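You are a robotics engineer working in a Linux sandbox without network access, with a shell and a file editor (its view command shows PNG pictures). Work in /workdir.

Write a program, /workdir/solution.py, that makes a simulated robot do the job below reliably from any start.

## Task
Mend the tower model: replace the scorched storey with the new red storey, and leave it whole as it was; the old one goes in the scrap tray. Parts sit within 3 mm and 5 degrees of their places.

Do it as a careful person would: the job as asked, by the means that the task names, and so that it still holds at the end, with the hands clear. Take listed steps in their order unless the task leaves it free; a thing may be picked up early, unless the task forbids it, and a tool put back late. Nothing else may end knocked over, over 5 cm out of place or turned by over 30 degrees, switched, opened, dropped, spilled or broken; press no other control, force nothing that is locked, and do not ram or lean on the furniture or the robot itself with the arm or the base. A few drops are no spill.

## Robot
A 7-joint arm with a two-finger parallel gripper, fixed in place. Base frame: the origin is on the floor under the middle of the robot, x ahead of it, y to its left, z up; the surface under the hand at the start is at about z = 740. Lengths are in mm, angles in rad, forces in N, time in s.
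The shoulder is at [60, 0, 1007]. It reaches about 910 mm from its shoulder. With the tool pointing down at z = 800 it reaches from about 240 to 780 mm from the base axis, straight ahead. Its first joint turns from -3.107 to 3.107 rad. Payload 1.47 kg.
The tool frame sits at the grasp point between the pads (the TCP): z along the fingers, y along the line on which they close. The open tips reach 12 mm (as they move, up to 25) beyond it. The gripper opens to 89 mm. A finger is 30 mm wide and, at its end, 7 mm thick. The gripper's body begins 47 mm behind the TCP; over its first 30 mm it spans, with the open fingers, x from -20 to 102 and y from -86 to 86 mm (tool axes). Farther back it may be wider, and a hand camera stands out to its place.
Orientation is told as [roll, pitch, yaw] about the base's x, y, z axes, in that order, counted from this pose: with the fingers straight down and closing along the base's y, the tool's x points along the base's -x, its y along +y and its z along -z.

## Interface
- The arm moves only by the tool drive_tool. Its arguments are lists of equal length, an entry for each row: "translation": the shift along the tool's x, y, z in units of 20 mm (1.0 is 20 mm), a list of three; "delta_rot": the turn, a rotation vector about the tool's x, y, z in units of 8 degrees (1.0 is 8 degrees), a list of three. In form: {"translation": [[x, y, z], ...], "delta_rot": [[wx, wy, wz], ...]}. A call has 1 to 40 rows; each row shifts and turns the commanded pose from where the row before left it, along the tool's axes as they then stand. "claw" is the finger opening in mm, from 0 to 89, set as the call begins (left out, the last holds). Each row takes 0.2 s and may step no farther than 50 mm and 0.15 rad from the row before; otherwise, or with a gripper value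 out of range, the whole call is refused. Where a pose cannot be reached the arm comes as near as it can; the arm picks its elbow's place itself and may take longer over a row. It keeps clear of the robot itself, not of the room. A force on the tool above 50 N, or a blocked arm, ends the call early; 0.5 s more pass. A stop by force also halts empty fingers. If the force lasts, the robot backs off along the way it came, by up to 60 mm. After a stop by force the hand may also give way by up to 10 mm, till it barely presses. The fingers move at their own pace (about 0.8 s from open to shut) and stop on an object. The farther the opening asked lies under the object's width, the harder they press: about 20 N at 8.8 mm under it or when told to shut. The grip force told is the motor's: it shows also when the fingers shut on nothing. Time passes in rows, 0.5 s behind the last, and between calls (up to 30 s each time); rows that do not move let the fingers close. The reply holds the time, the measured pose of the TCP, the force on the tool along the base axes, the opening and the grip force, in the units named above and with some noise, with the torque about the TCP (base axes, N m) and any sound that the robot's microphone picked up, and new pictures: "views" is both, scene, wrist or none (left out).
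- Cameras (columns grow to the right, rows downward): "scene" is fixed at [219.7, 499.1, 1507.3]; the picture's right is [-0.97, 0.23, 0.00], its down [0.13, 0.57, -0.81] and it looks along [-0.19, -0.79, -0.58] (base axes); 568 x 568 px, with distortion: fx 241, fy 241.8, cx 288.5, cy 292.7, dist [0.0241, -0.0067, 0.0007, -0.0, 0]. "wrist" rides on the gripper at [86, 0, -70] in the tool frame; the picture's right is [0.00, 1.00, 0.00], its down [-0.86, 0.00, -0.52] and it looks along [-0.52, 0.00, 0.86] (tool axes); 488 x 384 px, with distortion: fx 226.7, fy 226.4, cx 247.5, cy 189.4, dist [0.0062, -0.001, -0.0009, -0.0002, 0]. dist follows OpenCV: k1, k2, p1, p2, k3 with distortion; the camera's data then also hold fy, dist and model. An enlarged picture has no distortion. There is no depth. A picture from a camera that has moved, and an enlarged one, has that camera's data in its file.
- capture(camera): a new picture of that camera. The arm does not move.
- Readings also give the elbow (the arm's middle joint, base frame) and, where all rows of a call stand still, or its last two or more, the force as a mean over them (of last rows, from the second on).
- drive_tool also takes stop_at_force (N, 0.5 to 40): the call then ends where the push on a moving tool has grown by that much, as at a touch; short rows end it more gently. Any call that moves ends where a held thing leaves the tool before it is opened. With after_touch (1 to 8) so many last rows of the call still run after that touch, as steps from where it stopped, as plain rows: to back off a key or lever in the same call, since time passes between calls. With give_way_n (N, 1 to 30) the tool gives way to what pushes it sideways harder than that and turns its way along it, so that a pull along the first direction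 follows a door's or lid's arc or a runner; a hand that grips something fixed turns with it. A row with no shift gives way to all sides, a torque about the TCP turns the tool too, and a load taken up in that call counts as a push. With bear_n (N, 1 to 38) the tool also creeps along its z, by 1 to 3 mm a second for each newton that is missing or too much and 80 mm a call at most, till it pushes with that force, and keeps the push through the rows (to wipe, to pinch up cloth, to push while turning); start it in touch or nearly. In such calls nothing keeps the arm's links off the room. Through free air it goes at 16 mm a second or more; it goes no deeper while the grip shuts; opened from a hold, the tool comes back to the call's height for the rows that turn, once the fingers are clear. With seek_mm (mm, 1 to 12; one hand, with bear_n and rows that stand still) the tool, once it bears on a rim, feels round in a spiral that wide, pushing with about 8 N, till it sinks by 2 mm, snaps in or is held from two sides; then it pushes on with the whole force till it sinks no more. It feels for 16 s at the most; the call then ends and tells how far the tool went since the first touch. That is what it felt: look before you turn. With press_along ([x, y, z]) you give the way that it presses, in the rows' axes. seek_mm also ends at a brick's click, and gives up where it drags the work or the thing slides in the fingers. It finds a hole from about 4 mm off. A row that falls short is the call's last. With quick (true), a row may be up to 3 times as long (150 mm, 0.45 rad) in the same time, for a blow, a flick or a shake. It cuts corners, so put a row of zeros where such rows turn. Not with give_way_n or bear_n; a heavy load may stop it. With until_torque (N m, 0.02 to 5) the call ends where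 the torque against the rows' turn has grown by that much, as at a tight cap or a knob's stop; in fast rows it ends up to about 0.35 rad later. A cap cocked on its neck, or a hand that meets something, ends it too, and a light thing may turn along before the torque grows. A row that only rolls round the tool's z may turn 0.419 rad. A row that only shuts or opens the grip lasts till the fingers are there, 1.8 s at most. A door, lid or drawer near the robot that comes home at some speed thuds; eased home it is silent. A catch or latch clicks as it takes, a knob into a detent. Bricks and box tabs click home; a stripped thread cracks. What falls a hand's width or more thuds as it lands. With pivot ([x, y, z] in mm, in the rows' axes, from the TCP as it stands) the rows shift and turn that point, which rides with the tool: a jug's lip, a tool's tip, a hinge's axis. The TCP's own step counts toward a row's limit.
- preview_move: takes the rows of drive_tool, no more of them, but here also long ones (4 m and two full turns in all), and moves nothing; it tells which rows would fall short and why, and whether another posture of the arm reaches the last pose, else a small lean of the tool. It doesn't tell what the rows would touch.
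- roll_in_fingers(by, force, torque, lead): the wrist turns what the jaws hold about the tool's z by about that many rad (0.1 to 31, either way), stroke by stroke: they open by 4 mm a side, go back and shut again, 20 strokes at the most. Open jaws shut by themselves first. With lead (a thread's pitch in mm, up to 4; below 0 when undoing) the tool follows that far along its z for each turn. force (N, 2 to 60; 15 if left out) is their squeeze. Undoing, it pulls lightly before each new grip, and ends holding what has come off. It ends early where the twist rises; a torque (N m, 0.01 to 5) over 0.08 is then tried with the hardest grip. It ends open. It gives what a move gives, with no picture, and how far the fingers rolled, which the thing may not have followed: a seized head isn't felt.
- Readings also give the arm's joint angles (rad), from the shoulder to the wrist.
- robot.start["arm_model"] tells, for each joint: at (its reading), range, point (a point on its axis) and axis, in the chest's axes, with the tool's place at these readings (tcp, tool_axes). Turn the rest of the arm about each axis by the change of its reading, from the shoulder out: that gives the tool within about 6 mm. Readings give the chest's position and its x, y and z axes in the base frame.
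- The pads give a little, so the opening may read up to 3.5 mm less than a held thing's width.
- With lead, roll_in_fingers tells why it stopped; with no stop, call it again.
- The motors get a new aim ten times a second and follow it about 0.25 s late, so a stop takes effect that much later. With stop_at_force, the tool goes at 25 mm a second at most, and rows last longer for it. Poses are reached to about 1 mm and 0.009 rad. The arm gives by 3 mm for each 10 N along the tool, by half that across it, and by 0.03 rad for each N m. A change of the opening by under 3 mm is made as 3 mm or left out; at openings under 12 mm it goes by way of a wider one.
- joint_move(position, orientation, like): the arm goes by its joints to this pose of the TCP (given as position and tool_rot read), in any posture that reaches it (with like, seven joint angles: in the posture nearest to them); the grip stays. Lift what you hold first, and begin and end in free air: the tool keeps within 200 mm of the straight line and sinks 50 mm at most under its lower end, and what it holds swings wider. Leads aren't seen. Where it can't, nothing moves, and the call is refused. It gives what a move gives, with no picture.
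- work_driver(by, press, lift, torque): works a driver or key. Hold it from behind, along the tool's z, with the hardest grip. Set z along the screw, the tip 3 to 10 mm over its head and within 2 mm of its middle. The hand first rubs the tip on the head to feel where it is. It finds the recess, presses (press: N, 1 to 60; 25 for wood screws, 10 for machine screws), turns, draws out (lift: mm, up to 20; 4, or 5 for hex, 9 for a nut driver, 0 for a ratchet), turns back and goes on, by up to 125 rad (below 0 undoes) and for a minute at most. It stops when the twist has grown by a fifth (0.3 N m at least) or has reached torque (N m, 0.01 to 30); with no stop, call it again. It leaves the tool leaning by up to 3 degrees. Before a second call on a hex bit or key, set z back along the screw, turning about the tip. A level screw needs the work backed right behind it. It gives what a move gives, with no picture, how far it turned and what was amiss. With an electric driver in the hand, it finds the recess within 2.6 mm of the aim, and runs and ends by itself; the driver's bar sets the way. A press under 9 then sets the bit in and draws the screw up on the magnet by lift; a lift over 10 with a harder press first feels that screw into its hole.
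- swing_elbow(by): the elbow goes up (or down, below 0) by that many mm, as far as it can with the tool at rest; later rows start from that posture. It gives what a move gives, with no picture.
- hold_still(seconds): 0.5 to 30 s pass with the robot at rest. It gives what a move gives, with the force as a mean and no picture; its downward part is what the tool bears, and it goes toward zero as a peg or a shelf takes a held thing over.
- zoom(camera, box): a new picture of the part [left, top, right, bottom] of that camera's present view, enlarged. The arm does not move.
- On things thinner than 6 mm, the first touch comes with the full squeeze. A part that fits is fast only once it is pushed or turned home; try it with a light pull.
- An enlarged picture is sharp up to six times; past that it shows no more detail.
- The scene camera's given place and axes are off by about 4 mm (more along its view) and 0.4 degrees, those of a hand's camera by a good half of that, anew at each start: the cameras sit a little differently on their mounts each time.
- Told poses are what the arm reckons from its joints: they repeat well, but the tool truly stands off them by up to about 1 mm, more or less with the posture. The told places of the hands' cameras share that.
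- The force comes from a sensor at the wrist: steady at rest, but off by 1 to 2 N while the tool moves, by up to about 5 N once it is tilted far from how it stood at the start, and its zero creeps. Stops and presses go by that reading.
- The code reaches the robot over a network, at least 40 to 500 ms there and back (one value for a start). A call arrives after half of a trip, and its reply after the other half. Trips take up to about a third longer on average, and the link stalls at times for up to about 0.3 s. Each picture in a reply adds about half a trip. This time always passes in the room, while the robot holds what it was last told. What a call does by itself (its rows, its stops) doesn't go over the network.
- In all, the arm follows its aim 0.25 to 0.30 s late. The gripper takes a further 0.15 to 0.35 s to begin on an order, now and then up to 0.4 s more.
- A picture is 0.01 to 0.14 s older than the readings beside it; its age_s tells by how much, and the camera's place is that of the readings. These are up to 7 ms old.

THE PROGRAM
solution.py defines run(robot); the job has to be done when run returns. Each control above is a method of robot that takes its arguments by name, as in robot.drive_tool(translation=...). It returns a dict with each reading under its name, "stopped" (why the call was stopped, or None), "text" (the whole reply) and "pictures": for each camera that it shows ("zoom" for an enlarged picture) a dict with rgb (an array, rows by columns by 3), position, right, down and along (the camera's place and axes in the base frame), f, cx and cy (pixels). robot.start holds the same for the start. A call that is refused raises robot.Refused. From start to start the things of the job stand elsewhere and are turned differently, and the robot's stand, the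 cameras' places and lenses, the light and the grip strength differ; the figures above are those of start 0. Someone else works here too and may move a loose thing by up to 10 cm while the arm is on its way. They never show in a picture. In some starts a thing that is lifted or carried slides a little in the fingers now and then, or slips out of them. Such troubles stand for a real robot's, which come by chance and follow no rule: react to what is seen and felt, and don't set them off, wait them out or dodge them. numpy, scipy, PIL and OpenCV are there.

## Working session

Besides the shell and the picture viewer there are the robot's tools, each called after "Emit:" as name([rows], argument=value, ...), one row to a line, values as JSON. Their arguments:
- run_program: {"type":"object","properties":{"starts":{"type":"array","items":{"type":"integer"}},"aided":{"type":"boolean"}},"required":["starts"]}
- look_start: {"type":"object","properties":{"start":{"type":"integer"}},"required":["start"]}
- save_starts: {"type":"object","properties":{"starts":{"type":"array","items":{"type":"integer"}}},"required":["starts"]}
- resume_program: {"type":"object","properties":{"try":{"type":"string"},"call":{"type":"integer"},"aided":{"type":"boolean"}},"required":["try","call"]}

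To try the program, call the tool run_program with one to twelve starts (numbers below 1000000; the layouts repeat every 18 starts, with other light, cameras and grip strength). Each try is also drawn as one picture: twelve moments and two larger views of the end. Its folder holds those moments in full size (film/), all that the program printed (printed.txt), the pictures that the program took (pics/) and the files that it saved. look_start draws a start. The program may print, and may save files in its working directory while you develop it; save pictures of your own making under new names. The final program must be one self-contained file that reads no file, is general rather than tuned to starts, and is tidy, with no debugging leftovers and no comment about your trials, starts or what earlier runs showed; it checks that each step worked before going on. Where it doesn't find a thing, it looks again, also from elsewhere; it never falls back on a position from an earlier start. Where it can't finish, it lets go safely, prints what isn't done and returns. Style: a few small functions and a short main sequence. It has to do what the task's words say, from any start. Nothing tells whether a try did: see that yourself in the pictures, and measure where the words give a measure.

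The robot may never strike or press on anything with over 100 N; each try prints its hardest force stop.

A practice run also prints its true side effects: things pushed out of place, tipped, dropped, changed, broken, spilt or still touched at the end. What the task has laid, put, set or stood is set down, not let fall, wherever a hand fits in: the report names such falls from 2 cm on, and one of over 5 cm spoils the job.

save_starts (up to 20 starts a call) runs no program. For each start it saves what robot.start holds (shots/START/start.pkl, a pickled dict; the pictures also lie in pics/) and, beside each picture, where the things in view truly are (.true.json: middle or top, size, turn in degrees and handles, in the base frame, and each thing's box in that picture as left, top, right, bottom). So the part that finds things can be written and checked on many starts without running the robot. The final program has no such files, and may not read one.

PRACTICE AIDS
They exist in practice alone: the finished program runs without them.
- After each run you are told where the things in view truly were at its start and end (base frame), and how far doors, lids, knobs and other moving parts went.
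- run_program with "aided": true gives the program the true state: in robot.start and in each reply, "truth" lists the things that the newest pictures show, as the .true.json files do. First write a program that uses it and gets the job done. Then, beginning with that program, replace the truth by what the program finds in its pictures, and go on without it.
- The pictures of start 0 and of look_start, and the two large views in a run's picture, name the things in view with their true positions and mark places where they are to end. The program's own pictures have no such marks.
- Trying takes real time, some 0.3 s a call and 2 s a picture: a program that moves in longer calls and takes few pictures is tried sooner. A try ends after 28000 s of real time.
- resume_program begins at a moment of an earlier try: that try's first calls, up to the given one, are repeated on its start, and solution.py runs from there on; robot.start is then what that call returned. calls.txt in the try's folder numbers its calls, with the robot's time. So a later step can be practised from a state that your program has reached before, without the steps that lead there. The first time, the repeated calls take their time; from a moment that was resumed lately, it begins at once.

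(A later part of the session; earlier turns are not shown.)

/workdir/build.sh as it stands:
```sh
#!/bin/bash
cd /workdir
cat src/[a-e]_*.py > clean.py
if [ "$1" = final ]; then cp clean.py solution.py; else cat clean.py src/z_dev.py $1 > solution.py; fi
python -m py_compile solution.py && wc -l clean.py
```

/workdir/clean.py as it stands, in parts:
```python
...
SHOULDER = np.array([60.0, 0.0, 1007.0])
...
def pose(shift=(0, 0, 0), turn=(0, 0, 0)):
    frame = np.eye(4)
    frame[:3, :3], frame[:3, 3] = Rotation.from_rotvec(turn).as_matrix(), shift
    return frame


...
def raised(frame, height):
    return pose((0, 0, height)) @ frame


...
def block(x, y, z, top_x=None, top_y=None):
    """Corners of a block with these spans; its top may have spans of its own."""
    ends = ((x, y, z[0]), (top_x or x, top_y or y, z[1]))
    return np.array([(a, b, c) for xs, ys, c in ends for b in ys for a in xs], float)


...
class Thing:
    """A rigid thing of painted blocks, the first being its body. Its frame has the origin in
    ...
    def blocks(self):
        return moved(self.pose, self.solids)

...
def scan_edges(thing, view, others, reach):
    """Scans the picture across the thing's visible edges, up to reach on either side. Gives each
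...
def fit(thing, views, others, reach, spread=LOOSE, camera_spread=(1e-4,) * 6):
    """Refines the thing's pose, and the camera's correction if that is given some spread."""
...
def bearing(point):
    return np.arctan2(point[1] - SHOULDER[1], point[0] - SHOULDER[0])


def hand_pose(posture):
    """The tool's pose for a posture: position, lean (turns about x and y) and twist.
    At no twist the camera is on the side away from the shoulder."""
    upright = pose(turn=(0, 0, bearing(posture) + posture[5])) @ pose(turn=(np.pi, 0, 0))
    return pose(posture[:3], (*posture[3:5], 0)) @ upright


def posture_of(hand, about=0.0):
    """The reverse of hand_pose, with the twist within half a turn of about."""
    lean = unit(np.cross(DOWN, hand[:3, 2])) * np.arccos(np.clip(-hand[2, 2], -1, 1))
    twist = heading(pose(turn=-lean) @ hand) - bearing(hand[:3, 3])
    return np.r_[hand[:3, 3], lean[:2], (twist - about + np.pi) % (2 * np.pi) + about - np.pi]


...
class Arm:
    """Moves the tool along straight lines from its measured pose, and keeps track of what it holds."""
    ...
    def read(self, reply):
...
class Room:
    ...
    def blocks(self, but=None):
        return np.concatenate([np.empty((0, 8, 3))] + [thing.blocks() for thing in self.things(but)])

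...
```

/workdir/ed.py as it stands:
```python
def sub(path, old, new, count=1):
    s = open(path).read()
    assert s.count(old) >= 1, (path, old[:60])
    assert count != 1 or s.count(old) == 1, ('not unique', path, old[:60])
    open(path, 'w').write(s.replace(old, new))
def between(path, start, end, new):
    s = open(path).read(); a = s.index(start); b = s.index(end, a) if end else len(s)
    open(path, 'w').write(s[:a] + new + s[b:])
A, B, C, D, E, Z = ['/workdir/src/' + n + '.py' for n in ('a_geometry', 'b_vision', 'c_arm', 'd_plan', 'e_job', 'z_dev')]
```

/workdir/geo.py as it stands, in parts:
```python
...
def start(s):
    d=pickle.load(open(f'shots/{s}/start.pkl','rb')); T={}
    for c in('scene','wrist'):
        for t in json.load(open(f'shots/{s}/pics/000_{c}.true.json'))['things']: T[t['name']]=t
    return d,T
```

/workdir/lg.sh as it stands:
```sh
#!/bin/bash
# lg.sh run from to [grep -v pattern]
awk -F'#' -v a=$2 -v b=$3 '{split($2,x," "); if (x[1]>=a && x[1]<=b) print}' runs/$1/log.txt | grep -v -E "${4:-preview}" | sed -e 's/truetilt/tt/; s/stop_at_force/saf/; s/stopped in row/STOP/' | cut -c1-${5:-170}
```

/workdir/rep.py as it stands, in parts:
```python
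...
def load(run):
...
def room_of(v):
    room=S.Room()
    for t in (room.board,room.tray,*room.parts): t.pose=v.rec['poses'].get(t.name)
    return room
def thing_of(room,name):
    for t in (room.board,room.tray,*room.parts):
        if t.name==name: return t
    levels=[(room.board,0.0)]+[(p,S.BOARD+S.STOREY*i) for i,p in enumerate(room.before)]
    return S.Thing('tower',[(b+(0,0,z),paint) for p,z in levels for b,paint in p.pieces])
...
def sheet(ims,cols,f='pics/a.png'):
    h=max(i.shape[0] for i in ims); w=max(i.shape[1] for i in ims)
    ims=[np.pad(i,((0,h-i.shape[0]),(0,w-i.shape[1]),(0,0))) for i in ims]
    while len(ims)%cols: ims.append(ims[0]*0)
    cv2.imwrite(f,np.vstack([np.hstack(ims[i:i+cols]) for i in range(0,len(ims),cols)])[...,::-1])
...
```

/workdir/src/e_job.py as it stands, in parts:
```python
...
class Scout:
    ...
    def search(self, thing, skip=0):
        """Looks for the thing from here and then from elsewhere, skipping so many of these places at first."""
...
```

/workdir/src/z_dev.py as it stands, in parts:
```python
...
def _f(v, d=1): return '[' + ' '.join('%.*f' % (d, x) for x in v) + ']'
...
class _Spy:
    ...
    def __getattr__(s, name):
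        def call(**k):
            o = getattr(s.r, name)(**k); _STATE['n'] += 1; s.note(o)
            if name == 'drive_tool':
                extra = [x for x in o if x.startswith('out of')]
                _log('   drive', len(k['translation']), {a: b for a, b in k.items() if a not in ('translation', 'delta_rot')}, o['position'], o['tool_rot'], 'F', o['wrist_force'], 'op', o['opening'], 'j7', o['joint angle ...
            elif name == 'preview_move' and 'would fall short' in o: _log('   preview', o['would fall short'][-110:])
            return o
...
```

Emit:
run_program(starts=[3,14,1,10,6,8], aided=true)

```text
start 3: the program ran to its end; ended at 506 s after 418 calls; force stops 0; side effects: none; picture: runs/016_start3/film.png
truly, at the start (base frame, mm): grey storey middle [499.0, -357.0, 775.0], turned -135.0 degrees; red storey middle [590.0, -203.0, 759.0], turned -172.0 degrees; cream storey middle [495.0, -354.0, 837.0], turned -135.0 degrees; yellow storey middle [499.0, -357.0, 868.0], turned -135.0 degrees; blue storey middle [495.0, -354.0, 899.0], turned -135.0 degrees; white storey middle [499.0, -357.0, 930.0], turned -135.0 degrees; model roof middle [498.0, -357.0, 964.0], turned -135.0 degrees; scorched storey middle [499.0, -357.0, 806.0], turned -135.0 degrees; scrap tray top [304.0, -629.0, 744.0], turned -135.0 degrees
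truly, at the end (base frame, mm): grey storey middle [499.0, -356.0, 775.0], turned -135.0 degrees; red storey middle [498.0, -356.0, 806.0], turned -135.0 degrees; cream storey middle [494.0, -353.0, 837.0], turned -135.0 degrees; yellow storey middle [498.0, -356.0, 868.0], turned -135.0 degrees; blue storey middle [494.0, -352.0, 899.0], turned -135.0 degrees; white storey middle [498.0, -356.0, 930.0], turned -135.0 degrees; model roof middle [498.0, -356.0, 964.0], turned -135.0 degrees; scorched storey middle [302.0, -627.0, 763.0], turned 165.0 degrees; scrap tray top [304.0, -629.0, 744.0], turned -135.0 degrees; tower baseboard middle [499.0, -357.0, 752.0], turned -135.0 degrees
the cream storey was dropped; trying again
the cream storey is not where it should be; trying again
the cream storey is not where it should be; trying again
the cream storey is not where it should be; trying again
the roof was dropped; trying again
The tower is mended.
t=506 calls=418 cpu=23

start 14: the program ran to its end; ended at 401 s after 1524 calls; force stops 0; side effects: none; picture: runs/016_start14/film.png
truly, at the start (base frame, mm): grey storey middle [499.0, -357.0, 775.0], turned -135.0 degrees; red storey middle [611.0, -252.0, 759.0], turned 17.0 degrees; cream storey middle [495.0, -354.0, 837.0], turned -135.0 degrees; yellow storey middle [499.0, -357.0, 868.0], turned -135.0 degrees; blue storey middle [495.0, -354.0, 899.0], turned -135.0 degrees; white storey middle [499.0, -357.0, 930.0], turned -135.0 degrees; model roof middle [498.0, -357.0, 964.0], turned -135.0 degrees; scorched storey middle [499.0, -357.0, 806.0], turned -135.0 degrees; scrap tray top [304.0, -629.0, 744.0], turned -135.0 degrees
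truly, at the end (base frame, mm): grey storey middle [498.0, -357.0, 775.0], turned -135.0 degrees; red storey middle [611.0, -252.0, 759.0], turned 17.0 degrees; cream storey middle [271.0, -364.0, 759.0], turned -135.0 degrees; yellow storey middle [497.0, -144.0, 759.0], turned -135.0 degrees; blue storey middle [335.0, -279.0, 759.0], turned -135.0 degrees; white storey middle [716.0, -129.0, 780.0], turned -135.0 degrees; model roof middle [413.0, -209.0, 762.0], turned -135.0 degrees; scorched storey middle [301.0, -627.0, 763.0], turned -135.0 degrees; scrap tray top [304.0, -629.0, 744.0], turned -135.0 degrees; tower baseboard middle [499.0, -357.0, 752.0], turned -135.0 degrees
the white storey was dropped; trying again
there is no grasp on the red storey; trying again
there is no grasp on the red storey; trying again
there is no grasp on the red storey; trying again
there is no grasp on the red storey; trying again
there is no grasp on the red storey; trying again
there is no grasp on the red storey; trying again
there is no grasp on the red storey; trying again
there is no grasp on the red storey; trying again
there is no grasp on the red storey; trying again
Stopped: too many attempts went wrong. Not done: set the red storey on the tower; set the cream storey on the tower; set the yellow storey on the tower; set the blue storey on the tower; set the white storey on the tower; set the roof on the tower.
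t=401 calls=1524 cpu=68

start 1: the program ran to its end; ended at 535 s after 1032 calls; force stops 0; side effects: none; picture: runs/016_start1/film.png
truly, at the start (base frame, mm): grey storey middle [463.0, -392.0, 775.0], turned -135.0 degrees; red storey middle [567.0, -214.0, 759.0], turned 147.0 degrees; cream storey middle [460.0, -389.0, 837.0], turned -135.0 degrees; yellow storey middle [463.0, -392.0, 868.0], turned -135.0 degrees; blue storey middle [460.0, -389.0, 899.0], turned -135.0 degrees; white storey middle [463.0, -392.0, 930.0], turned -135.0 degrees; model roof middle [463.0, -392.0, 964.0], turned -135.0 degrees; scorched storey middle [463.0, -392.0, 806.0], turned -135.0 degrees; scrap tray top [269.0, -665.0, 744.0], turned -135.0 degrees
truly, at the end (base frame, mm): grey storey middle [463.0, -393.0, 775.0], turned -135.0 degrees; red storey middle [463.0, -393.0, 806.0], turned -135.0 degrees; cream storey middle [460.0, -390.0, 837.0], turned -135.0 degrees; yellow storey middle [463.0, -393.0, 868.0], turned -135.0 degrees; blue storey middle [460.0, -389.0, 899.0], turned -135.0 degrees; white storey middle [311.0, -190.0, 758.0], turned 36.0 degrees; model roof middle [306.0, -467.0, 762.0], turned -135.0 degrees; scorched storey middle [268.0, -665.0, 763.0], turned 165.0 degrees; scrap tray top [269.0, -665.0, 744.0], turned -135.0 degrees; tower baseboard middle [463.0, -393.0, 752.0], turned -135.0 degrees
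the white storey was dropped; trying again
the white storey was dropped; trying again
there is no grasp on the white storey; trying again
there is no grasp on the white storey; trying again
there is no grasp on the white storey; trying again
there is no grasp on the white storey; trying again
there is no grasp on the white storey; trying again
there is no grasp on the white storey; trying again
there is no grasp on the white storey; trying again
there is no grasp on the white storey; trying again
Stopped: too many attempts went wrong. Not done: set the white storey on the tower; set the roof on the tower.
t=535 calls=1032 cpu=69

start 10: the program ran to its end; ended at 605 s after 1300 calls; force stops 0; side effects: none; picture: runs/016_start10/film.png
truly, at the start (base frame, mm): grey storey middle [499.0, -357.0, 775.0], turned -135.0 degrees; red storey middle [651.0, -244.0, 759.0], turned 99.0 degrees; cream storey middle [495.0, -354.0, 837.0], turned -135.0 degrees; yellow storey middle [499.0, -357.0, 868.0], turned -135.0 degrees; blue storey middle [495.0, -354.0, 899.0], turned -135.0 degrees; white storey middle [499.0, -357.0, 930.0], turned -135.0 degrees; model roof middle [498.0, -357.0, 964.0], turned -135.0 degrees; scorched storey middle [499.0, -357.0, 806.0], turned -135.0 degrees; scrap tray top [304.0, -629.0, 744.0], turned -135.0 degrees
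truly, at the end (base frame, mm): grey storey middle [498.0, -357.0, 775.0], turned -135.0 degrees; red storey middle [651.0, -244.0, 759.0], turned 99.0 degrees; cream storey middle [283.0, -290.0, 759.0], turned -135.0 degrees; yellow storey middle [632.0, -68.0, 780.0], turned -180.0 degrees; blue storey middle [527.0, -152.0, 759.0], turned -135.0 degrees; white storey middle [372.0, -230.0, 759.0], turned -135.0 degrees; model roof middle [339.0, -431.0, 762.0], turned -135.0 degrees; scorched storey middle [302.0, -629.0, 763.0], turned -135.0 degrees; scrap tray top [304.0, -629.0, 744.0], turned -135.0 degrees; tower baseboard middle [499.0, -357.0, 752.0], turned -135.0 degrees
the yellow storey was dropped; trying again
there is no grasp on the red storey; trying again
there is no grasp on the red storey; trying again
there is no grasp on the red storey; trying again
there is no grasp on the red storey; trying again
there is no grasp on the red storey; trying again
there is no grasp on the red storey; trying again
there is no grasp on the red storey; trying again
there is no grasp on the red storey; trying again
there is no grasp on the red storey; trying again
Stopped: too many attempts went wrong. Not done: set the red storey on the tower; set the cream storey on the tower; set the yellow storey on the tower; set the blue storey on the tower; set the white storey on the tower; set the roof on the tower.
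t=605 calls=1300 cpu=47

start 6: the program ran to its end; ended at 296 s after 219 calls; force stops 0; side effects: flats worn was dropped, not set down; scorched storey was let fall 17 cm into its place; picture: runs/016_start6/film.png
truly, at the start (base frame, mm): grey storey middle [569.0, -357.0, 775.0], turned -135.0 degrees; red storey middle [738.0, -186.0, 759.0], turned -81.0 degrees; cream storey middle [566.0, -354.0, 837.0], turned -135.0 degrees; yellow storey middle [569.0, -357.0, 868.0], turned -135.0 degrees; blue storey middle [566.0, -354.0, 899.0], turned -135.0 degrees; white storey middle [569.0, -357.0, 930.0], turned -135.0 degrees; model roof middle [569.0, -357.0, 964.0], turned -135.0 degrees; scorched storey middle [569.0, -357.0, 806.0], turned -135.0 degrees; scrap tray top [375.0, -629.0, 744.0], turned -135.0 degrees
truly, at the end (base frame, mm): grey storey middle [569.0, -356.0, 775.0], turned -135.0 degrees; red storey middle [738.0, -186.0, 759.0], turned -81.0 degrees; cream storey middle [607.0, -99.0, 759.0], turned -135.0 degrees; yellow storey middle [357.0, -293.0, 759.0], turned -135.0 degrees; blue storey middle [513.0, -151.0, 759.0], turned -135.0 degrees; white storey middle [441.0, -229.0, 759.0], turned -135.0 degrees; model roof middle [410.0, -431.0, 762.0], turned -135.0 degrees; scorched storey middle [696.0, -494.0, 758.0], turned -113.0 degrees; scrap tray top [375.0, -629.0, 744.0], turned -135.0 degrees; tower baseboard middle [569.0, -357.0, 752.0], turned -135.0 degrees
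the scorched storey was dropped; trying again
there is no grasp on the scorched storey; trying again
there is no grasp on the scorched storey; trying again
there is no grasp on the scorched storey; trying again
there is no grasp on the scorched storey; trying again
there is no grasp on the scorched storey; trying again
there is no grasp on the scorched storey; trying again
there is no grasp on the scorched storey; trying again
there is no grasp on the scorched storey; trying again
Stopped: too many attempts went wrong. Not done: put the scorched storey in the tray; set the red storey on the tower; set the cream storey on the tower; set the yellow storey on the tower; set the blue storey on the tower; set the white storey on the tower; set the roof on the tower.
t=295 calls=219 cpu=19

start 8: the program ran to its end; ended at 424 s after 369 calls; force stops 0; side effects: none; picture: runs/016_start8/film.png
truly, at the start (base frame, mm): grey storey middle [499.0, -357.0, 775.0], turned -135.0 degrees; red storey middle [542.0, -128.0, 759.0], turned 54.0 degrees; cream storey middle [495.0, -354.0, 837.0], turned -135.0 degrees; yellow storey middle [499.0, -357.0, 868.0], turned -135.0 degrees; blue storey middle [495.0, -354.0, 899.0], turned -135.0 degrees; white storey middle [499.0, -357.0, 930.0], turned -135.0 degrees; model roof middle [498.0, -357.0, 964.0], turned -135.0 degrees; scorched storey middle [499.0, -357.0, 806.0], turned -135.0 degrees; scrap tray top [304.0, -629.0, 744.0], turned -135.0 degrees
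truly, at the end (base frame, mm): grey storey middle [499.0, -357.0, 775.0], turned -135.0 degrees; red storey middle [499.0, -357.0, 806.0], turned -135.0 degrees; cream storey middle [496.0, -354.0, 837.0], turned -135.0 degrees; yellow storey middle [499.0, -357.0, 868.0], turned -135.0 degrees; blue storey middle [495.0, -354.0, 899.0], turned -135.0 degrees; white storey middle [499.0, -357.0, 930.0], turned -135.0 degrees; model roof middle [498.0, -358.0, 964.0], turned -135.0 degrees; scorched storey middle [304.0, -629.0, 763.0], turned -135.0 degrees; scrap tray top [304.0, -629.0, 744.0], turned -135.0 degrees; tower baseboard middle [499.0, -357.0, 752.0], turned -135.0 degrees
the white storey was dropped; trying again
the blue storey was dropped; trying again
The tower is mended.
t=424 calls=369 cpu=15
```

```bash
cd /workdir && for r in 14 10 1 6; do echo "## $r"; grep -E "DROPPED|raised|choose|=====" runs/016_start$r/log.txt | grep -v -E "put raised" | awk '/no grasp/{print; exit} {print}' | cut -c1-185 | tail -n 14; done; grep preview runs/016_start14/log.txt | cut -c1-150 | sed -n '1,400p' | awk 'NR%60==1'; grep preview runs/016_start10/log.txt | cut -c1-150 | sed -n '1,400p' | awk 'NR%60==1'
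```

```text
## 14
 149.9 #139 put =========== cream storey [165.6 -149.9 1.3] yaw 0.2 tilt 0.3 off [0.6 0.1 1.3 -0.3 -0.1 0.2] (0.3s)
 149.9 #140 choose scorched storey 12 goals lee 5 -> ('[0.0 0.0 27.5]', 54.0, '[0.00 0.00 -0.10]', '[0.00 0.00 0.42]', '[329.9 53.4 5.1] yaw 0.2 tilt 0.0') (0.3s)
 176.6 #164 put =========== scorched storey [330.2 53.1 6.2] yaw -0.2 tilt 0.4 off [0.3 -0.3 1.1 -0.4 -0.1 -0.4] (0.3s)
 176.6 #164 choose white storey 20 goals lee 5 -> None (0.2s)
 176.6 #164 choose white storey 20 goals lee 2 -> None (0.2s)
 176.6 #164 choose white storey 20 goals lee 5 -> None (0.2s)
 176.6 #164 choose white storey 20 goals lee 2 -> None (0.2s)
 176.6 #165 choose white storey 32 goals lee 5 -> ('[0.0 -15.4 -2.9]', 54.0, '[0.18 -0.64 -1.92]', '[-0.62 -0.62 -0.61]', '[-315.0 -30.5 40.0] yaw -0.0 tilt 89.9') (0.4s)
 213.5 #191 put =========== white storey [-315.4 -30.0 41.6] yaw -0.3 tilt 89.8 off [-0.3 -1.6 0.5 0.1 0.3 -0.0] (0.4s)
 222.9 #229 choose red storey 1 goals lee 5 -> None (1.3s)
 222.9 #247 choose red storey 1 goals lee 2 -> None (1.4s)
 222.9 #287 choose red storey 20 goals lee 5 -> None (0.8s)
 222.9 #327 choose red storey 20 goals lee 2 -> None (0.8s)
 222.9 #327 carry raised Mishap('there is no grasp on the red storey')
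## 10
 175.6 #137 put =========== cream storey [105.1 -195.2 1.6] yaw 0.0 tilt 0.3 off [0.1 -0.2 1.6 -0.2 -0.2 0.0] (0.3s)
 175.6 #138 choose scorched storey 12 goals lee 5 -> ('[0.0 0.0 27.5]', 54.0, '[0.00 0.00 -0.10]', '[-0.00 0.00 0.42]', '[330.0 53.4 5.3] yaw 0.3 tilt 0.1') (0.2s)
 210.2 #172 put =========== scorched storey [330.2 53.5 5.1] yaw 0.2 tilt 0.5 off [0.2 0.1 -0.3 -0.5 0.0 -0.1] (0.5s)
 210.2 #172 choose yellow storey 20 goals lee 5 -> None (0.2s)
 210.2 #172 choose yellow storey 20 goals lee 2 -> None (0.2s)
 210.2 #172 choose yellow storey 20 goals lee 5 -> None (0.2s)
 210.2 #172 choose yellow storey 20 goals lee 2 -> None (0.2s)
 210.2 #174 choose yellow storey 32 goals lee 5 -> ('[0.0 -11.3 -13.0]', 54.0, '[-0.18 -1.00 0.59]', '[-0.52 0.00 1.63]', '[-326.0 -116.0 40.0] yaw -45.0 tilt 90.0') (0.4s)
 263.3 #211 put =========== yellow storey [-312.8 -123.0 41.3] yaw -45.0 tilt 89.6 off [14.3 -1.3 4.4 0.4 -0.0 0.0] (0.5s)
 263.3 #228 choose red storey 1 goals lee 5 -> None (0.9s)
 263.3 #245 choose red storey 1 goals lee 2 -> None (0.9s)
 263.3 #285 choose red storey 15 goals lee 5 -> None (0.7s)
 263.3 #325 choose red storey 15 goals lee 2 -> None (0.7s)
 263.3 #325 carry raised Mishap('there is no grasp on the red storey')
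## 1
 310.8 #274 choose blue storey 1 goals lee 5 -> ('[0.0 0.0 27.5]', 54.0, '[0.00 -0.00 -0.02]', '[0.00 0.00 -0.01]', '[-0.1 -0.3 140.6] yaw -0.1 tilt 0.1') (0.1s)
 340.1 #302 put =========== blue storey [0.2 -0.5 140.2] yaw -0.2 tilt 0.2 off [-0.0 0.2 -0.5 0.3 -0.1 -0.2] (0.4s)
 340.1 #303 choose white storey 1 goals lee 5 -> ('[0.0 0.0 27.5]', 54.0, '[0.00 -0.00 0.53]', '[0.00 0.00 -0.02]', '[0.2 -0.4 171.2] yaw -0.2 tilt 0.1') (0.1s)
 362.9 #322 DROPPED white storey [83.2 -68.9 267.4] yaw 26.2 tilt 42.3
 362.9 #322 carry raised Mishap('the white storey was dropped')
 365.6 #325 choose white storey 1 goals lee 5 -> None (0.0s)
 365.6 #325 choose white storey 1 goals lee 2 -> None (0.0s)
 365.6 #325 choose white storey 20 goals lee 5 -> None (0.2s)
 365.6 #325 choose white storey 20 goals lee 2 -> None (0.2s)
 365.6 #364 choose white storey 32 goals lee 5 -> None (1.4s)
 365.6 #403 choose white storey 32 goals lee 2 -> None (1.2s)
 365.6 #403 choose white storey 64 goals lee 5 -> None (1.1s)
 365.6 #403 choose white storey 64 goals lee 2 -> None (1.1s)
 365.6 #403 carry raised Mishap('there is no grasp on the white storey')
## 6
 158.8 #122 choose cream storey 20 goals lee 5 -> ('[0.0 0.0 27.5]', 54.0, '[0.00 -0.00 -0.18]', '[0.00 0.00 -0.61]', '[-210.0 -150.0 -0.0] yaw 0.0 tilt 0.0') (0.4s)
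 189.0 #144 put =========== cream storey [-209.4 -150.3 1.8] yaw 0.2 tilt 0.2 off [0.6 -0.3 1.8 -0.2 0.0 0.2] (0.3s)
 189.0 #145 choose scorched storey 12 goals lee 5 -> ('[0.0 0.0 27.5]', 54.0, '[0.00 -0.00 -0.18]', '[0.00 0.00 -0.20]', '[331.3 57.1 3.8] yaw -29.9 tilt 0.1') (0.2s)
 209.7 #159 DROPPED scorched storey [28.9 19.1 186.1] yaw 3.2 tilt 39.4
 209.7 #159 carry raised Mishap('the scorched storey was dropped')
 212.7 #162 choose scorched storey 12 goals lee 5 -> None (0.0s)
 212.7 #162 choose scorched storey 12 goals lee 2 -> None (0.0s)
 212.7 #162 choose scorched storey 15 goals lee 5 -> None (0.0s)
 212.7 #162 choose scorched storey 15 goals lee 2 -> None (0.0s)
 212.7 #162 choose scorched storey 24 goals lee 5 -> None (0.1s)
 212.7 #162 choose scorched storey 24 goals lee 2 -> None (0.0s)
 212.7 #162 choose scorched storey 48 goals lee 5 -> None (0.1s)
 212.7 #162 choose scorched storey 48 goals lee 2 -> None (0.1s)
 212.7 #162 carry raised Mishap('there is no grasp on the scorched storey')
 222.9 #212    preview  end (1 is at the shoulder); short by 53.0 mm and 0.367 rad; another posture of the arm reaches the last pose)
 222.9 #272    preview  end (1 is at the shoulder); short by 53.0 mm and 0.367 rad; another posture of the arm reaches the last pose)
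 240.1 #335    preview row 6: the arm is stretched; short by 39.0 mm and 0.209 rad; another posture of the arm reaches the last pose)
 240.1 #395    preview  end (1 is at the shoulder); short by 58.0 mm and 0.367 rad; another posture of the arm reaches the last pose)
 254.4 #458    preview  end (1 is at the shoulder); short by 21.0 mm and 0.122 rad; another posture of the arm reaches the last pose)
 254.4 #518    preview  end (1 is at the shoulder); short by 64.0 mm and 0.384 rad; another posture of the arm reaches the last pose)
 272.0 #585    preview  end (1 is at the shoulder); short by 39.0 mm and 0.105 rad; another posture of the arm reaches the last pose)
 189.4 #149    preview its end (1 is at the shoulder); short by 5.0 mm and 0.0 rad; another posture of the arm reaches the last pose)
 263.3 #260    preview  end (1 is at the shoulder); short by 10.0 mm and 0.209 rad; another posture of the arm reaches the last pose)
 263.3 #320    preview  end (1 is at the shoulder); short by 15.0 mm and 0.192 rad; another posture of the arm reaches the last pose)
 300.5 #387    preview  end (1 is at the shoulder); short by 91.0 mm and 0.227 rad; another posture of the arm reaches the last pose)
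 332.7 #450    preview  end (1 is at the shoulder); short by 33.0 mm and 0.244 rad; another posture of the arm reaches the last pose)
 332.7 #510    preview  end (1 is at the shoulder); short by 33.0 mm and 0.244 rad; another posture of the arm reaches the last pose)
 369.6 #577    preview  end (1 is at the shoulder); short by 14.0 mm and 0.052 rad; another posture of the arm reaches the last pose)
```

```bash
cd /workdir && tail -3 runs/016_start14/calls.txt | cut -c1-300; ./lg.sh 016_start14 165 215 "preview|best_fit|route" 150 | head -30; python - <<'E'
import pickle
s=pickle.load(open('shots/0/start.pkl','rb')); print(s['arm_model'])
for i in (0,5,10,12,17,4): print(pickle.load(open(f'shots/{i}/start.pkl','rb'))['joint angles'])
E
```

```text
1522 400.4 s drive_tool
1523 400.4 s preview_move
1524 401.4 s drive_tool
 176.6 #165 choose white storey 32 goals lee 5 -> ('[0.0 -15.4 -2.9]', 54.0, '[0.18 -0.64 -1.92]', '[-0.62 -0.62 -0.61]', '[-315.0 -30.5 40.0] yaw -0.
 184.8 #167    drive 28 {'claw': 72.5} [197.9, -514.5, 830.2] [0.225, -0.629, -0.089] F [-0.3, 0.3, 0.1] op 72.4 j7 1.082  
 186.4 #170    drive 4 {'saf': 6} [208.1, -513.7, 815.2] [0.225, -0.637, -0.085] F [-0.5, 0.2, 0.4] op 72.4 j7 1.063  
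 187.2 #171    drive 1 {'saf': 6} [206.8, -513.8, 815.6] [0.235, -0.637, -0.092] F [0.0, 0.0, 0.5] op 72.4 j7 1.068  
 189.7 #173    drive 9 {'saf': 6} [233.8, -504.2, 780.5] [0.237, -0.637, -0.092] F [-0.4, 0.5, 0.4] op 72.4 j7 1.04  
 190.5 #174    drive 1 {'saf': 6} [233.3, -505.2, 780.5] [0.235, -0.637, -0.092] F [-0.4, 0.1, 0.5] op 72.4 j7 1.04  
 191.4 #176    drive 1 {'saf': 6} [233.5, -505.2, 780.6] [0.244, -0.658, -0.096] F [-0.2, 0.0, 0.4] op 72.4 j7 1.026  
 193.4 #177    drive 1 {'claw': 0.0} [233.4, -505.2, 780.6] [0.244, -0.66, -0.096] F [-0.2, 0.2, 0.6] op 54.0 j7 1.026  
 196.2 #178    drive 11 {'saf': 10} [233.5, -504.6, 830.1] [0.242, -0.658, -0.096] F [-0.3, 0.1, -0.1] op 54.0 j7 1.101  
 200.1 #180    drive 15 {} [354.8, -223.9, 890.7] [-0.681, -0.017, 1.236] F [-0.4, -0.1, -0.4] op 54.0 j7 0.038  
 203.7 #181    drive 14 {} [697.3, -113.9, 843.5] [-0.003, 0.869, 2.349] F [-0.1, -0.2, -0.3] op 54.0 j7 -1.555  
 205.8 #184    drive 6 {'saf': 6} [698.9, -111.7, 816.6] [0.009, 0.884, 2.358] F [-0.2, 0.1, 0.2] op 54.0 j7 -1.482  
 206.6 #185    drive 1 {'saf': 6} [698.9, -111.7, 814.2] [0.009, 0.884, 2.358] F [0.1, 0.4, -0.5] op 54.0 j7 -1.477  
 207.7 #187    drive 2 {'saf': 6} [699.1, -111.5, 807.5] [0.009, 0.884, 2.358] F [0.2, 0.0, 0.0] op 54.0 j7 -1.463  
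 210.5 #188    drive 15 {'saf': 5} [699.1, -111.7, 796.9] [0.007, 0.884, 2.356] F [0.0, 0.4, 1.3] op 54.0 j7 -1.438 STOP 11: the force on the tool cha
 210.5 #188 release white storey [-315.4 -30.0 41.6] yaw -0.3 tilt 89.8
 211.7 #189    drive 1 {'claw': 65.0} [699.1, -111.7, 796.8] [0.007, 0.884, 2.358] F [-0.1, 0.2, 0.7] op 64.4 j7 -1.438  
 213.5 #190    drive 6 {} [666.1, -78.1, 834.9] [0.005, 0.883, 2.356] F [0.0, 0.1, 0.3] op 64.4 j7 -1.41  
 213.5 #191 put =========== white storey [-315.4 -30.0 41.6] yaw -0.3 tilt 89.8 off [-0.3 -1.6 0.5 0.1 0.3 -0.0] (0.4s)
 213.5 #191 carry  (2.4s)
 213.5 #194 spot ('white storey', False) (1.0s)
 217.8 #197    drive 11 {'claw': 89.0} [521.2, -85.4, 1053.2] [0.025, 0.565, 2.927] F [0.2, 0.1, 0.0] op 88.8 j7 -3.007  ['out of reach, approached as
 217.8 #201 spot ('white storey', False) (1.6s)
 222.9 #204    drive 8 {'claw': 89.0} [326.5, -250.4, 1061.8] [-0.002, 0.543, 2.393] F [-0.4, 0.1, 0.2] op 88.8 j7 -2.346  
 222.9 #210 spot ('white storey', False) (2.3s)
{'at': [-0.49829, -0.17104, -0.23073, 1.68459, -0.03857, 1.62368, 2.41362], 'range': [[-3.05433, 3.05433], [-2.02458, 2.05949], [-3.05433, 3.05433], [-0.05236, 3.15905], [-3.05433, 3.05433], [-1.65806, 3.10669], [-3.05433, 3.05433]], 'point': [[60.0, 0.0, 0.0], [60.0, 0.0, 0.0], [16.2, 23.8, 288.7], [54.7, -10.8, 297.4], [305.0, -237.8, 392.8], [305.0, -237.8, 392.8], [361.8, -288.3, 295.8]], 'axis': [[0.0, 0.0, 1.0], [0.4779, 0.8784, 0.0], [-0.1495, 0.0813, 0.9854], [0.6631, 0.7475, 0.0389], [0.7457, -0.6642, 0.0528], [0.6651, 0.7467, 0.0004], [0.0003, 0.0003, -1.0]], 'slides': [False, False, False, False, False, False, False], 'tcp': [361.8, -288.3, 146.0], 'tool_axes': [[-1.0, -0.0003, -0.0003], [-0.0003, 1.0, 0.0003], [0.0003, 0.0003, -1.0]]}
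[-0.497, -0.171, -0.23, 1.684, -0.038, 1.623, 2.414]
[-1.398, -0.77, 0.735, 1.866, 0.51, 1.861, 2.477]
[-1.595, -0.827, 0.852, 1.819, 0.621, 1.878, 2.421]
[-1.501, -0.906, 0.552, 1.829, 0.492, 2.084, 2.258]
[-1.468, -0.735, 0.719, 1.944, 0.468, 1.772, 2.347]
[-1.564, 0.07, -0.007, 1.48, 0.0, 1.592, 1.571]
```

```bash
cd /workdir && python - <<'E'
from ed import *
sub(Z,"'j7', o['joint angles'][6],","'j', _f(o['joint angles']), 'el %.0f' % o['elbow'][2],")
E
cat > /tmp/t.py <<'E'

def run(robot):
    def show(tag, o): print(tag, o['time_s'], o['position'], o['tool_rot'], o['joint angles'], o['elbow'], o.get('stopped'), [k for k in o if k not in robot.start][:3])
    show('start', robot.start)
    arm = Arm(robot)
    o = robot.swing_elbow(by=400); show('swing', o); arm.read(o); print(o['text'][-300:])
    o = robot.swing_elbow(by=400); show('swing', o); arm.read(o)
    b = bearing(arm.pose[:3, 3])
    o = robot.joint_move(position=o['position'], orientation=o['tool_rot'], like=[b, -0.3, 0, 1.3, 0, 1.1, 0]); show('joint', o); print(o['text'][-300:])
E
./build.sh /tmp/t.py; sed -n 200,215p runs/016_start14/calls.txt
```

```text
1107 clean.py
200 218.5 s zoom
201 219.2 s zoom
202 219.8 s zoom
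203 219.9 s preview_move
204 222.9 s drive_tool
205 222.9 s zoom
206 223.0 s zoom
207 223.5 s zoom
208 223.9 s zoom
209 224.6 s zoom
210 225.1 s zoom
211 225.7 s zoom
212 225.9 s preview_move
213 226.1 s preview_move
214 226.2 s preview_move
215 226.3 s preview_move
```

Emit:
resume_program(try="016_start14", call=204)

```text
start 14: the program crashed; ended at 225 s after 3 calls; force stops 0; side effects: none; picture: runs/017_start14/film.png
truly, at the start (base frame, mm): grey storey middle [499.0, -357.0, 775.0], turned -135.0 degrees; red storey middle [611.0, -252.0, 759.0], turned 17.0 degrees; cream storey middle [495.0, -354.0, 837.0], turned -135.0 degrees; yellow storey middle [499.0, -357.0, 868.0], turned -135.0 degrees; blue storey middle [495.0, -354.0, 899.0], turned -135.0 degrees; white storey middle [499.0, -357.0, 930.0], turned -135.0 degrees; model roof middle [498.0, -357.0, 964.0], turned -135.0 degrees; scorched storey middle [499.0, -357.0, 806.0], turned -135.0 degrees; scrap tray top [304.0, -629.0, 744.0], turned -135.0 degrees
truly, at the end (base frame, mm): grey storey middle [498.0, -357.0, 775.0], turned -135.0 degrees; red storey middle [611.0, -252.0, 759.0], turned 17.0 degrees; cream storey middle [271.0, -364.0, 759.0], turned -135.0 degrees; yellow storey middle [497.0, -144.0, 759.0], turned -135.0 degrees; blue storey middle [335.0, -279.0, 759.0], turned -135.0 degrees; white storey middle [716.0, -129.0, 780.0], turned -135.0 degrees; model roof middle [413.0, -209.0, 762.0], turned -135.0 degrees; scorched storey middle [301.0, -627.0, 763.0], turned -135.0 degrees; scrap tray top [304.0, -629.0, 744.0], turned -135.0 degrees; tower baseboard middle [499.0, -357.0, 752.0], turned -135.0 degrees
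start 222.9 [326.4, -250.2, 1061.7] [-0.002, 0.543, 2.393] [-2.627, 0.614, 2.405, 2.176, 2.36, -1.047, -2.346] [-42.0, -98.1, 1269.0] None []
swing 224.0 [327.6, -249.9, 1061.7] [-0.002, 0.543, 2.393] [-2.88, 0.492, 2.512, 2.143, 2.555, -0.946, -2.538] [-29.9, -56.0, 1284.8] None ['out of reach, approached as far as the arm can']
02, -0.01]
opening: 88.8
gripper_force: 0.1
joint angles: [-2.88, 0.492, 2.512, 2.143, 2.555, -0.946, -2.538]
elbow: [-29.9, -56.0, 1284.8]
out of reach, approached as far as the arm can: row 1
chest position: [0.3, -0.1, 1007.0]
chest axes: [[1.0, 0.0, -0.0001], [0.0, 1.0, 0.0], [0.0001, 0.0, 1.0]]
swing 225.0 [327.4, -250.1, 1061.6] [-0.002, 0.544, 2.393] [-3.044, 0.44, 2.599, 2.129, 2.669, -0.904, -2.653] [-21.0, -35.0, 1291.1] None ['out of reach, approached as far as the arm can']
Traceback (most recent call last):
  File "solution.py", line 1211, in run
    o = robot.joint_move(position=o['position'], orientation=o['tool_rot'], like=[b, -0.3, 0, 1.3, 0, 1.1, 0]); show('joint', o); print(o['text'][-300:])
Refused: it found no way there; nothing moved
```

```bash
cd /workdir && cat > /tmp/t.py <<'E'

def run(robot):
    def show(tag, o): print(tag, o['time_s'], o['position'], o['tool_rot'], o['joint angles'], o['elbow'], o.get('stopped'))
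    arm = Arm(robot); first = arm.pose
    print(robot.preview_move(translation=[[0, 0, -1]], delta_rot=[[0, 0, 0]])['text'])
    b = bearing(arm.pose[:3, 3])
    out = hand_pose(np.r_[SHOULDER[:2] + 610 * np.array([np.cos(b), np.sin(b)]), 1250, 1.3 * np.sin(b), -1.3 * np.cos(b), 0])
    def jm(hand, like):
        rot = (Rotation.from_matrix(hand[:3, :3]) * Rotation.from_euler('y', -np.pi)).as_euler('xyz')
        try: o = robot.joint_move(position=hand[:3, 3].tolist(), orientation=rot.tolist(), like=like); show('joint', o); return o
        except robot.Refused as e: print('refused', e)
    home = [b, 0, 0, 1.5, 0, 0.5, 0]
    jm(out, home) or (jm(out, robot.start['joint angles']), jm(out, home))
    jm(first, home)
E
./build.sh /tmp/t.py
```

```text
1107 clean.py
```

Emit:
resume_program(try="016_start14", call=204)

```text
start 14: the program ran to its end; ended at 229 s after 3 calls; force stops 0; side effects: none; picture: runs/018_start14/film.png
truly, at the start (base frame, mm): grey storey middle [499.0, -357.0, 775.0], turned -135.0 degrees; red storey middle [611.0, -252.0, 759.0], turned 17.0 degrees; cream storey middle [495.0, -354.0, 837.0], turned -135.0 degrees; yellow storey middle [499.0, -357.0, 868.0], turned -135.0 degrees; blue storey middle [495.0, -354.0, 899.0], turned -135.0 degrees; white storey middle [499.0, -357.0, 930.0], turned -135.0 degrees; model roof middle [498.0, -357.0, 964.0], turned -135.0 degrees; scorched storey middle [499.0, -357.0, 806.0], turned -135.0 degrees; scrap tray top [304.0, -629.0, 744.0], turned -135.0 degrees
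truly, at the end (base frame, mm): grey storey middle [498.0, -357.0, 775.0], turned -135.0 degrees; red storey middle [611.0, -252.0, 759.0], turned 17.0 degrees; cream storey middle [271.0, -364.0, 759.0], turned -135.0 degrees; yellow storey middle [497.0, -144.0, 759.0], turned -135.0 degrees; blue storey middle [335.0, -279.0, 759.0], turned -135.0 degrees; white storey middle [716.0, -129.0, 780.0], turned -135.0 degrees; model roof middle [413.0, -209.0, 762.0], turned -135.0 degrees; scorched storey middle [301.0, -627.0, 763.0], turned -135.0 degrees; scrap tray top [304.0, -629.0, 744.0], turned -135.0 degrees; tower baseboard middle [499.0, -357.0, 752.0], turned -135.0 degrees
every row is in reach
joint 226.1 [504.8, -417.2, 1249.6] [0.003, 1.297, 2.39] [-1.0, -0.155, 0.325, 2.086, 0.602, -0.11, -0.532] [75.8, 6.2, 1303.9] None
joint 229.3 [326.5, -249.9, 1061.7] [0.0, 0.543, 2.395] [0.108, -1.045, -0.607, 2.585, -0.831, 1.068, 0.637] [-167.0, -55.2, 1190.9] None
```

```bash
cd /workdir && grep -E "n=1 NO|n=6 NO|raised.*should" runs/016_start{3,14,10,1,8}/log.txt | grep -v "tower n\|tray\|put raised" | sed 's/runs.016_//; s/log.txt//' | cut -c1-190 | head -20; python - <<'E'
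import rep,re
ims=[]
for r in (3,14,10):
    V={v.n:v for v in rep.load(f'runs/016_start{r}')}
    ns=[int(re.search(r'#(\d+)',l)[1]) for l in open(f'runs/016_start{r}/log.txt') if re.search(r'storey n=1 NO',l)]
    ims+=[rep.show(V[n]) for n in ns[:4]]
rep.sheet(ims[:8],4)
E
```

```text
start3/: 167.9 #141 best_fit cream storey n=1 NO [0.38 0.38 -0.01 0.56] [498.2 -100.1 918.0] yaw -122.4 tilt 49.1 ERR [-25.6 -249.4 175.2] 67.6 truetilt 169 (0.0s)
start3/: 283.5 #229 best_fit cream storey n=1 NO [0.71 0.97 0.48 0.64 0.69] [532.6 -6.5 779.6] yaw 134.9 tilt 89.9 ERR [-0.2 0.8 -0.9] -0.1 truetilt 90 (0.0s)
start3/: 283.5 #229 carry raised Mishap('the cream storey is not where it should be')
start3/: 289.7 #236 best_fit cream storey n=1 NO [0.71 0.97 0.50 0.65 0.80] [532.6 -6.5 779.5] yaw 134.9 tilt 90.0 ERR [-0.2 0.7 -1.0] -0.1 truetilt 90 (0.0s)
start3/: 289.7 #236 carry raised Mishap('the cream storey is not where it should be')
start3/: 296.0 #243 best_fit cream storey n=1 NO [0.71 0.96 0.48 0.60 0.73] [532.7 -6.9 779.4] yaw 134.9 tilt 90.0 ERR [-0.2 0.4 -1.1] -0.1 truetilt 90 (0.0s)
start3/: 296.0 #243 carry raised Mishap('the cream storey is not where it should be')
start14/: 213.5 #191 best_fit white storey n=1 NO [1.00 0.86 -0.52 0.74] [701.3 -115.7 780.2] yaw -135.3 tilt 90.1 ERR [-0.9 -0.5 -0.4] -0.3 truetilt 90 (0.0s)
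start14/: 213.5 #195 best_fit white storey n=1 NO [1.00 0.87 -0.56 0.75] [701.2 -115.6 780.1] yaw -135.2 tilt 90.1 ERR [-1.1 -0.5 -0.4] -0.2 truetilt 90 (0.0s)
start14/: 217.8 #202 best_fit white storey n=1 NO [1.00 0.91 -0.64 0.69] [700.5 -115.8 780.2] yaw -135.2 tilt 90.1 ERR [-1.8 -0.6 -0.3] -0.2 truetilt 90 (0.0s)
start14/: 341.8 #1065 best_fit red storey n=1 NO [0.57 0.96 0.50] [609.6 -252.2 739.6] yaw 17.0 tilt 0.5 ERR [-1.5 -0.1 -0.4] 0.0 truetilt 0 (0.0s)
start10/: 293.9 #328 best_fit red storey n=1 NO [0.00 0.00 0.00] [650.5 -244.0 738.8] yaw 98.8 tilt 0.1 ERR [-0.5 0.1 -1.2] -0.2 truetilt 0 (0.0s)
start10/: 516.5 #1055 best_fit red storey n=1 NO [0.00 0.00 0.00] [650.1 -245.0 738.7] yaw 98.7 tilt 0.3 ERR [-1.0 -0.9 -1.3] -0.3 truetilt 0 (0.0s)
start1/:  78.5 #67 best_fit white storey n=1 NO [0.22 0.15 0.00 0.07] [411.8 -352.1 969.8] yaw -131.6 tilt 25.8 ERR [311.4 58.3 219.9] 93.4 truetilt 90 (0.0s)
```

View /workdir/pics/a.png

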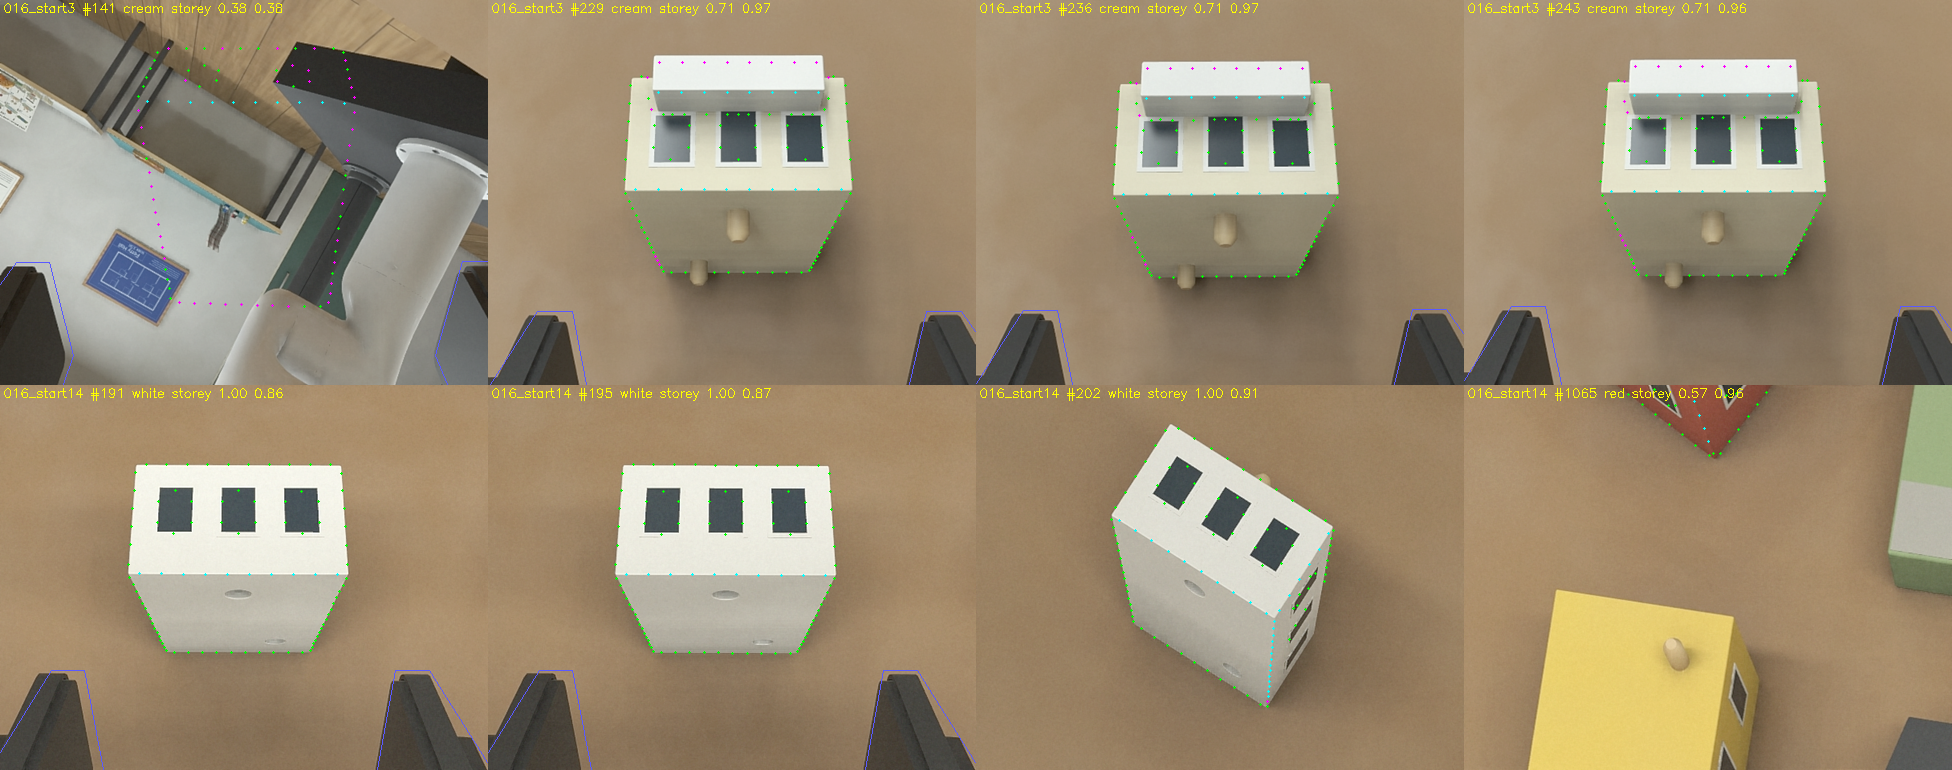

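```bash
cd /workdir && cat > /tmp/bal.py <<'E'
import sys; sys.path.insert(0,'/workdir')
from rep import *
cases=[]
for run in ['runs/016_start3','runs/016_start8','runs/015_start3','runs/014_start4']:
    for v in load(run):
        if v.rec['fits'] and v.rec['fits'][-1][0] in('cream storey','blue storey') and v.rec['fits'][-1][2][0]>.65 and v.rec['fits'][-1][2][1]>.8: cases.append(v)
print(len(cases))
for x,y,z0,z1 in [(21,50,3,11),(21,50,1.5,11),(21,50,1,11),(21,50,2,11),(21.6,50,1.5,11),(21,50,1.5,11.5),(21.6,50,1,11),(21.6,50,2,12),(21.6,50,1,10),(21.6,51,2,11),(21.6,49,1,11)]:
    Q=[];T=[]
    for v in cases:
        name,pose=v.rec['fits'][-1][:2]; room=room_of(v); t=thing_of(room,name); o=room.blocks(t)
        th=S.Thing(name,[(S.block((-x,x),(-y,-40),(z0,z1)),p) if p=='white' else (b,p) for b,p in t.pieces]); th.pose=pose
        S.fit(th,[v],o,3); sc=S.scan_edges(th,v,o,2); sel=(sc.points[:,1]<-40.3)
        if sel.sum()>8: (T if pose[2,2]<.5 else Q).append((sc.steps*np.exp(-.5*(sc.offsets/.5)**2)).max(1)[sel].mean())
    print(x,y,z0,z1,len(Q),np.mean(Q).round(3),len(T),np.mean(T).round(3))
E
python /tmp/bal.py
cat > fk.py <<'E'
import pickle, numpy as np, clean as S
M=pickle.load(open('/workdir/shots/0/start.pkl','rb'))['arm_model']
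def fk(q):
    T=np.eye(4)
    for a,p,ax,x in zip(M['at'],M['point'],M['axis'],q):
        T=T@S.pose(p,np.array(ax)*(x-a))@S.pose(-np.array(p))
    H=S.pose(M['tcp']); H[:3,:3]=np.array(M['tool_axes']).T
    return S.raised(T@H,1007.1)
if __name__=='__main__':
    for q in ([0,0,0,1.9,0,0,0],[0,0,0,1.8,0,0.3,0],[0,-.4,0,1.3,0,1.3,0],[0,-.3,0,1.5,0,1.4,0],[0,-.5,0,1.3,0,1.3,0],[0,-.4,0,1.4,0,1.3,0]): print(q,S.posture_of(fk(q)).round(2))
E
python fk.py
```

```text
112
21 50 3 11 1 0.807 24 0.602
21 50 1.5 11 1 0.807 24 0.701
21 50 1 11 1 0.807 24 0.661
21 50 2 11 1 0.807 24 0.693
21.6 50 1.5 11 1 0.786 24 0.68
21 50 1.5 11.5 1 0.807 24 0.601
21.6 50 1 11 1 0.786 24 0.629
21.6 50 2 12 1 0.789 24 0.512
21.6 50 1 10 1 0.777 24 0.732
21.6 51 2 11 1 0.769 24 0.582
21.6 49 1 11 0 nan 25 0.525
[0, 0, 0, 1.9, 0, 0, 0] [ 7.19760e+02  1.50000e-01  1.25491e+03  0.00000e+00 -1.24000e+00
 -0.00000e+00]
[0, 0, 0, 1.8, 0, 0.3, 0] [ 7.15050e+02  1.50000e-01  1.23882e+03  0.00000e+00 -1.04000e+00
 -0.00000e+00]
[0, -0.4, 0, 1.3, 0, 1.3, 0] [ 4.58650e+02  1.30000e-01  1.48725e+03  0.00000e+00 -9.40000e-01
 -0.00000e+00]
[0, -0.3, 0, 1.5, 0, 1.4, 0] [ 5.07090e+02  1.30000e-01  1.32658e+03  0.00000e+00 -5.40000e-01
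 -0.00000e+00]
[0, -0.5, 0, 1.3, 0, 1.3, 0] [ 4.08720e+02  1.30000e-01  1.52465e+03  0.00000e+00 -1.04000e+00
 -0.00000e+00]
[0, -0.4, 0, 1.4, 0, 1.3, 0] [ 4.75280e+02  1.30000e-01  1.43994e+03  0.00000e+00 -8.40000e-01
 -0.00000e+00]
numpy/_core/fromnumeric.py:3860: RuntimeWarning: Mean of empty slice.
  return _methods._mean(a, axis=axis, dtype=dtype,
numpy/_core/_methods.py:144: RuntimeWarning: invalid value encountered in scalar divide
  ret = ret.dtype.type(ret / rcount)
```

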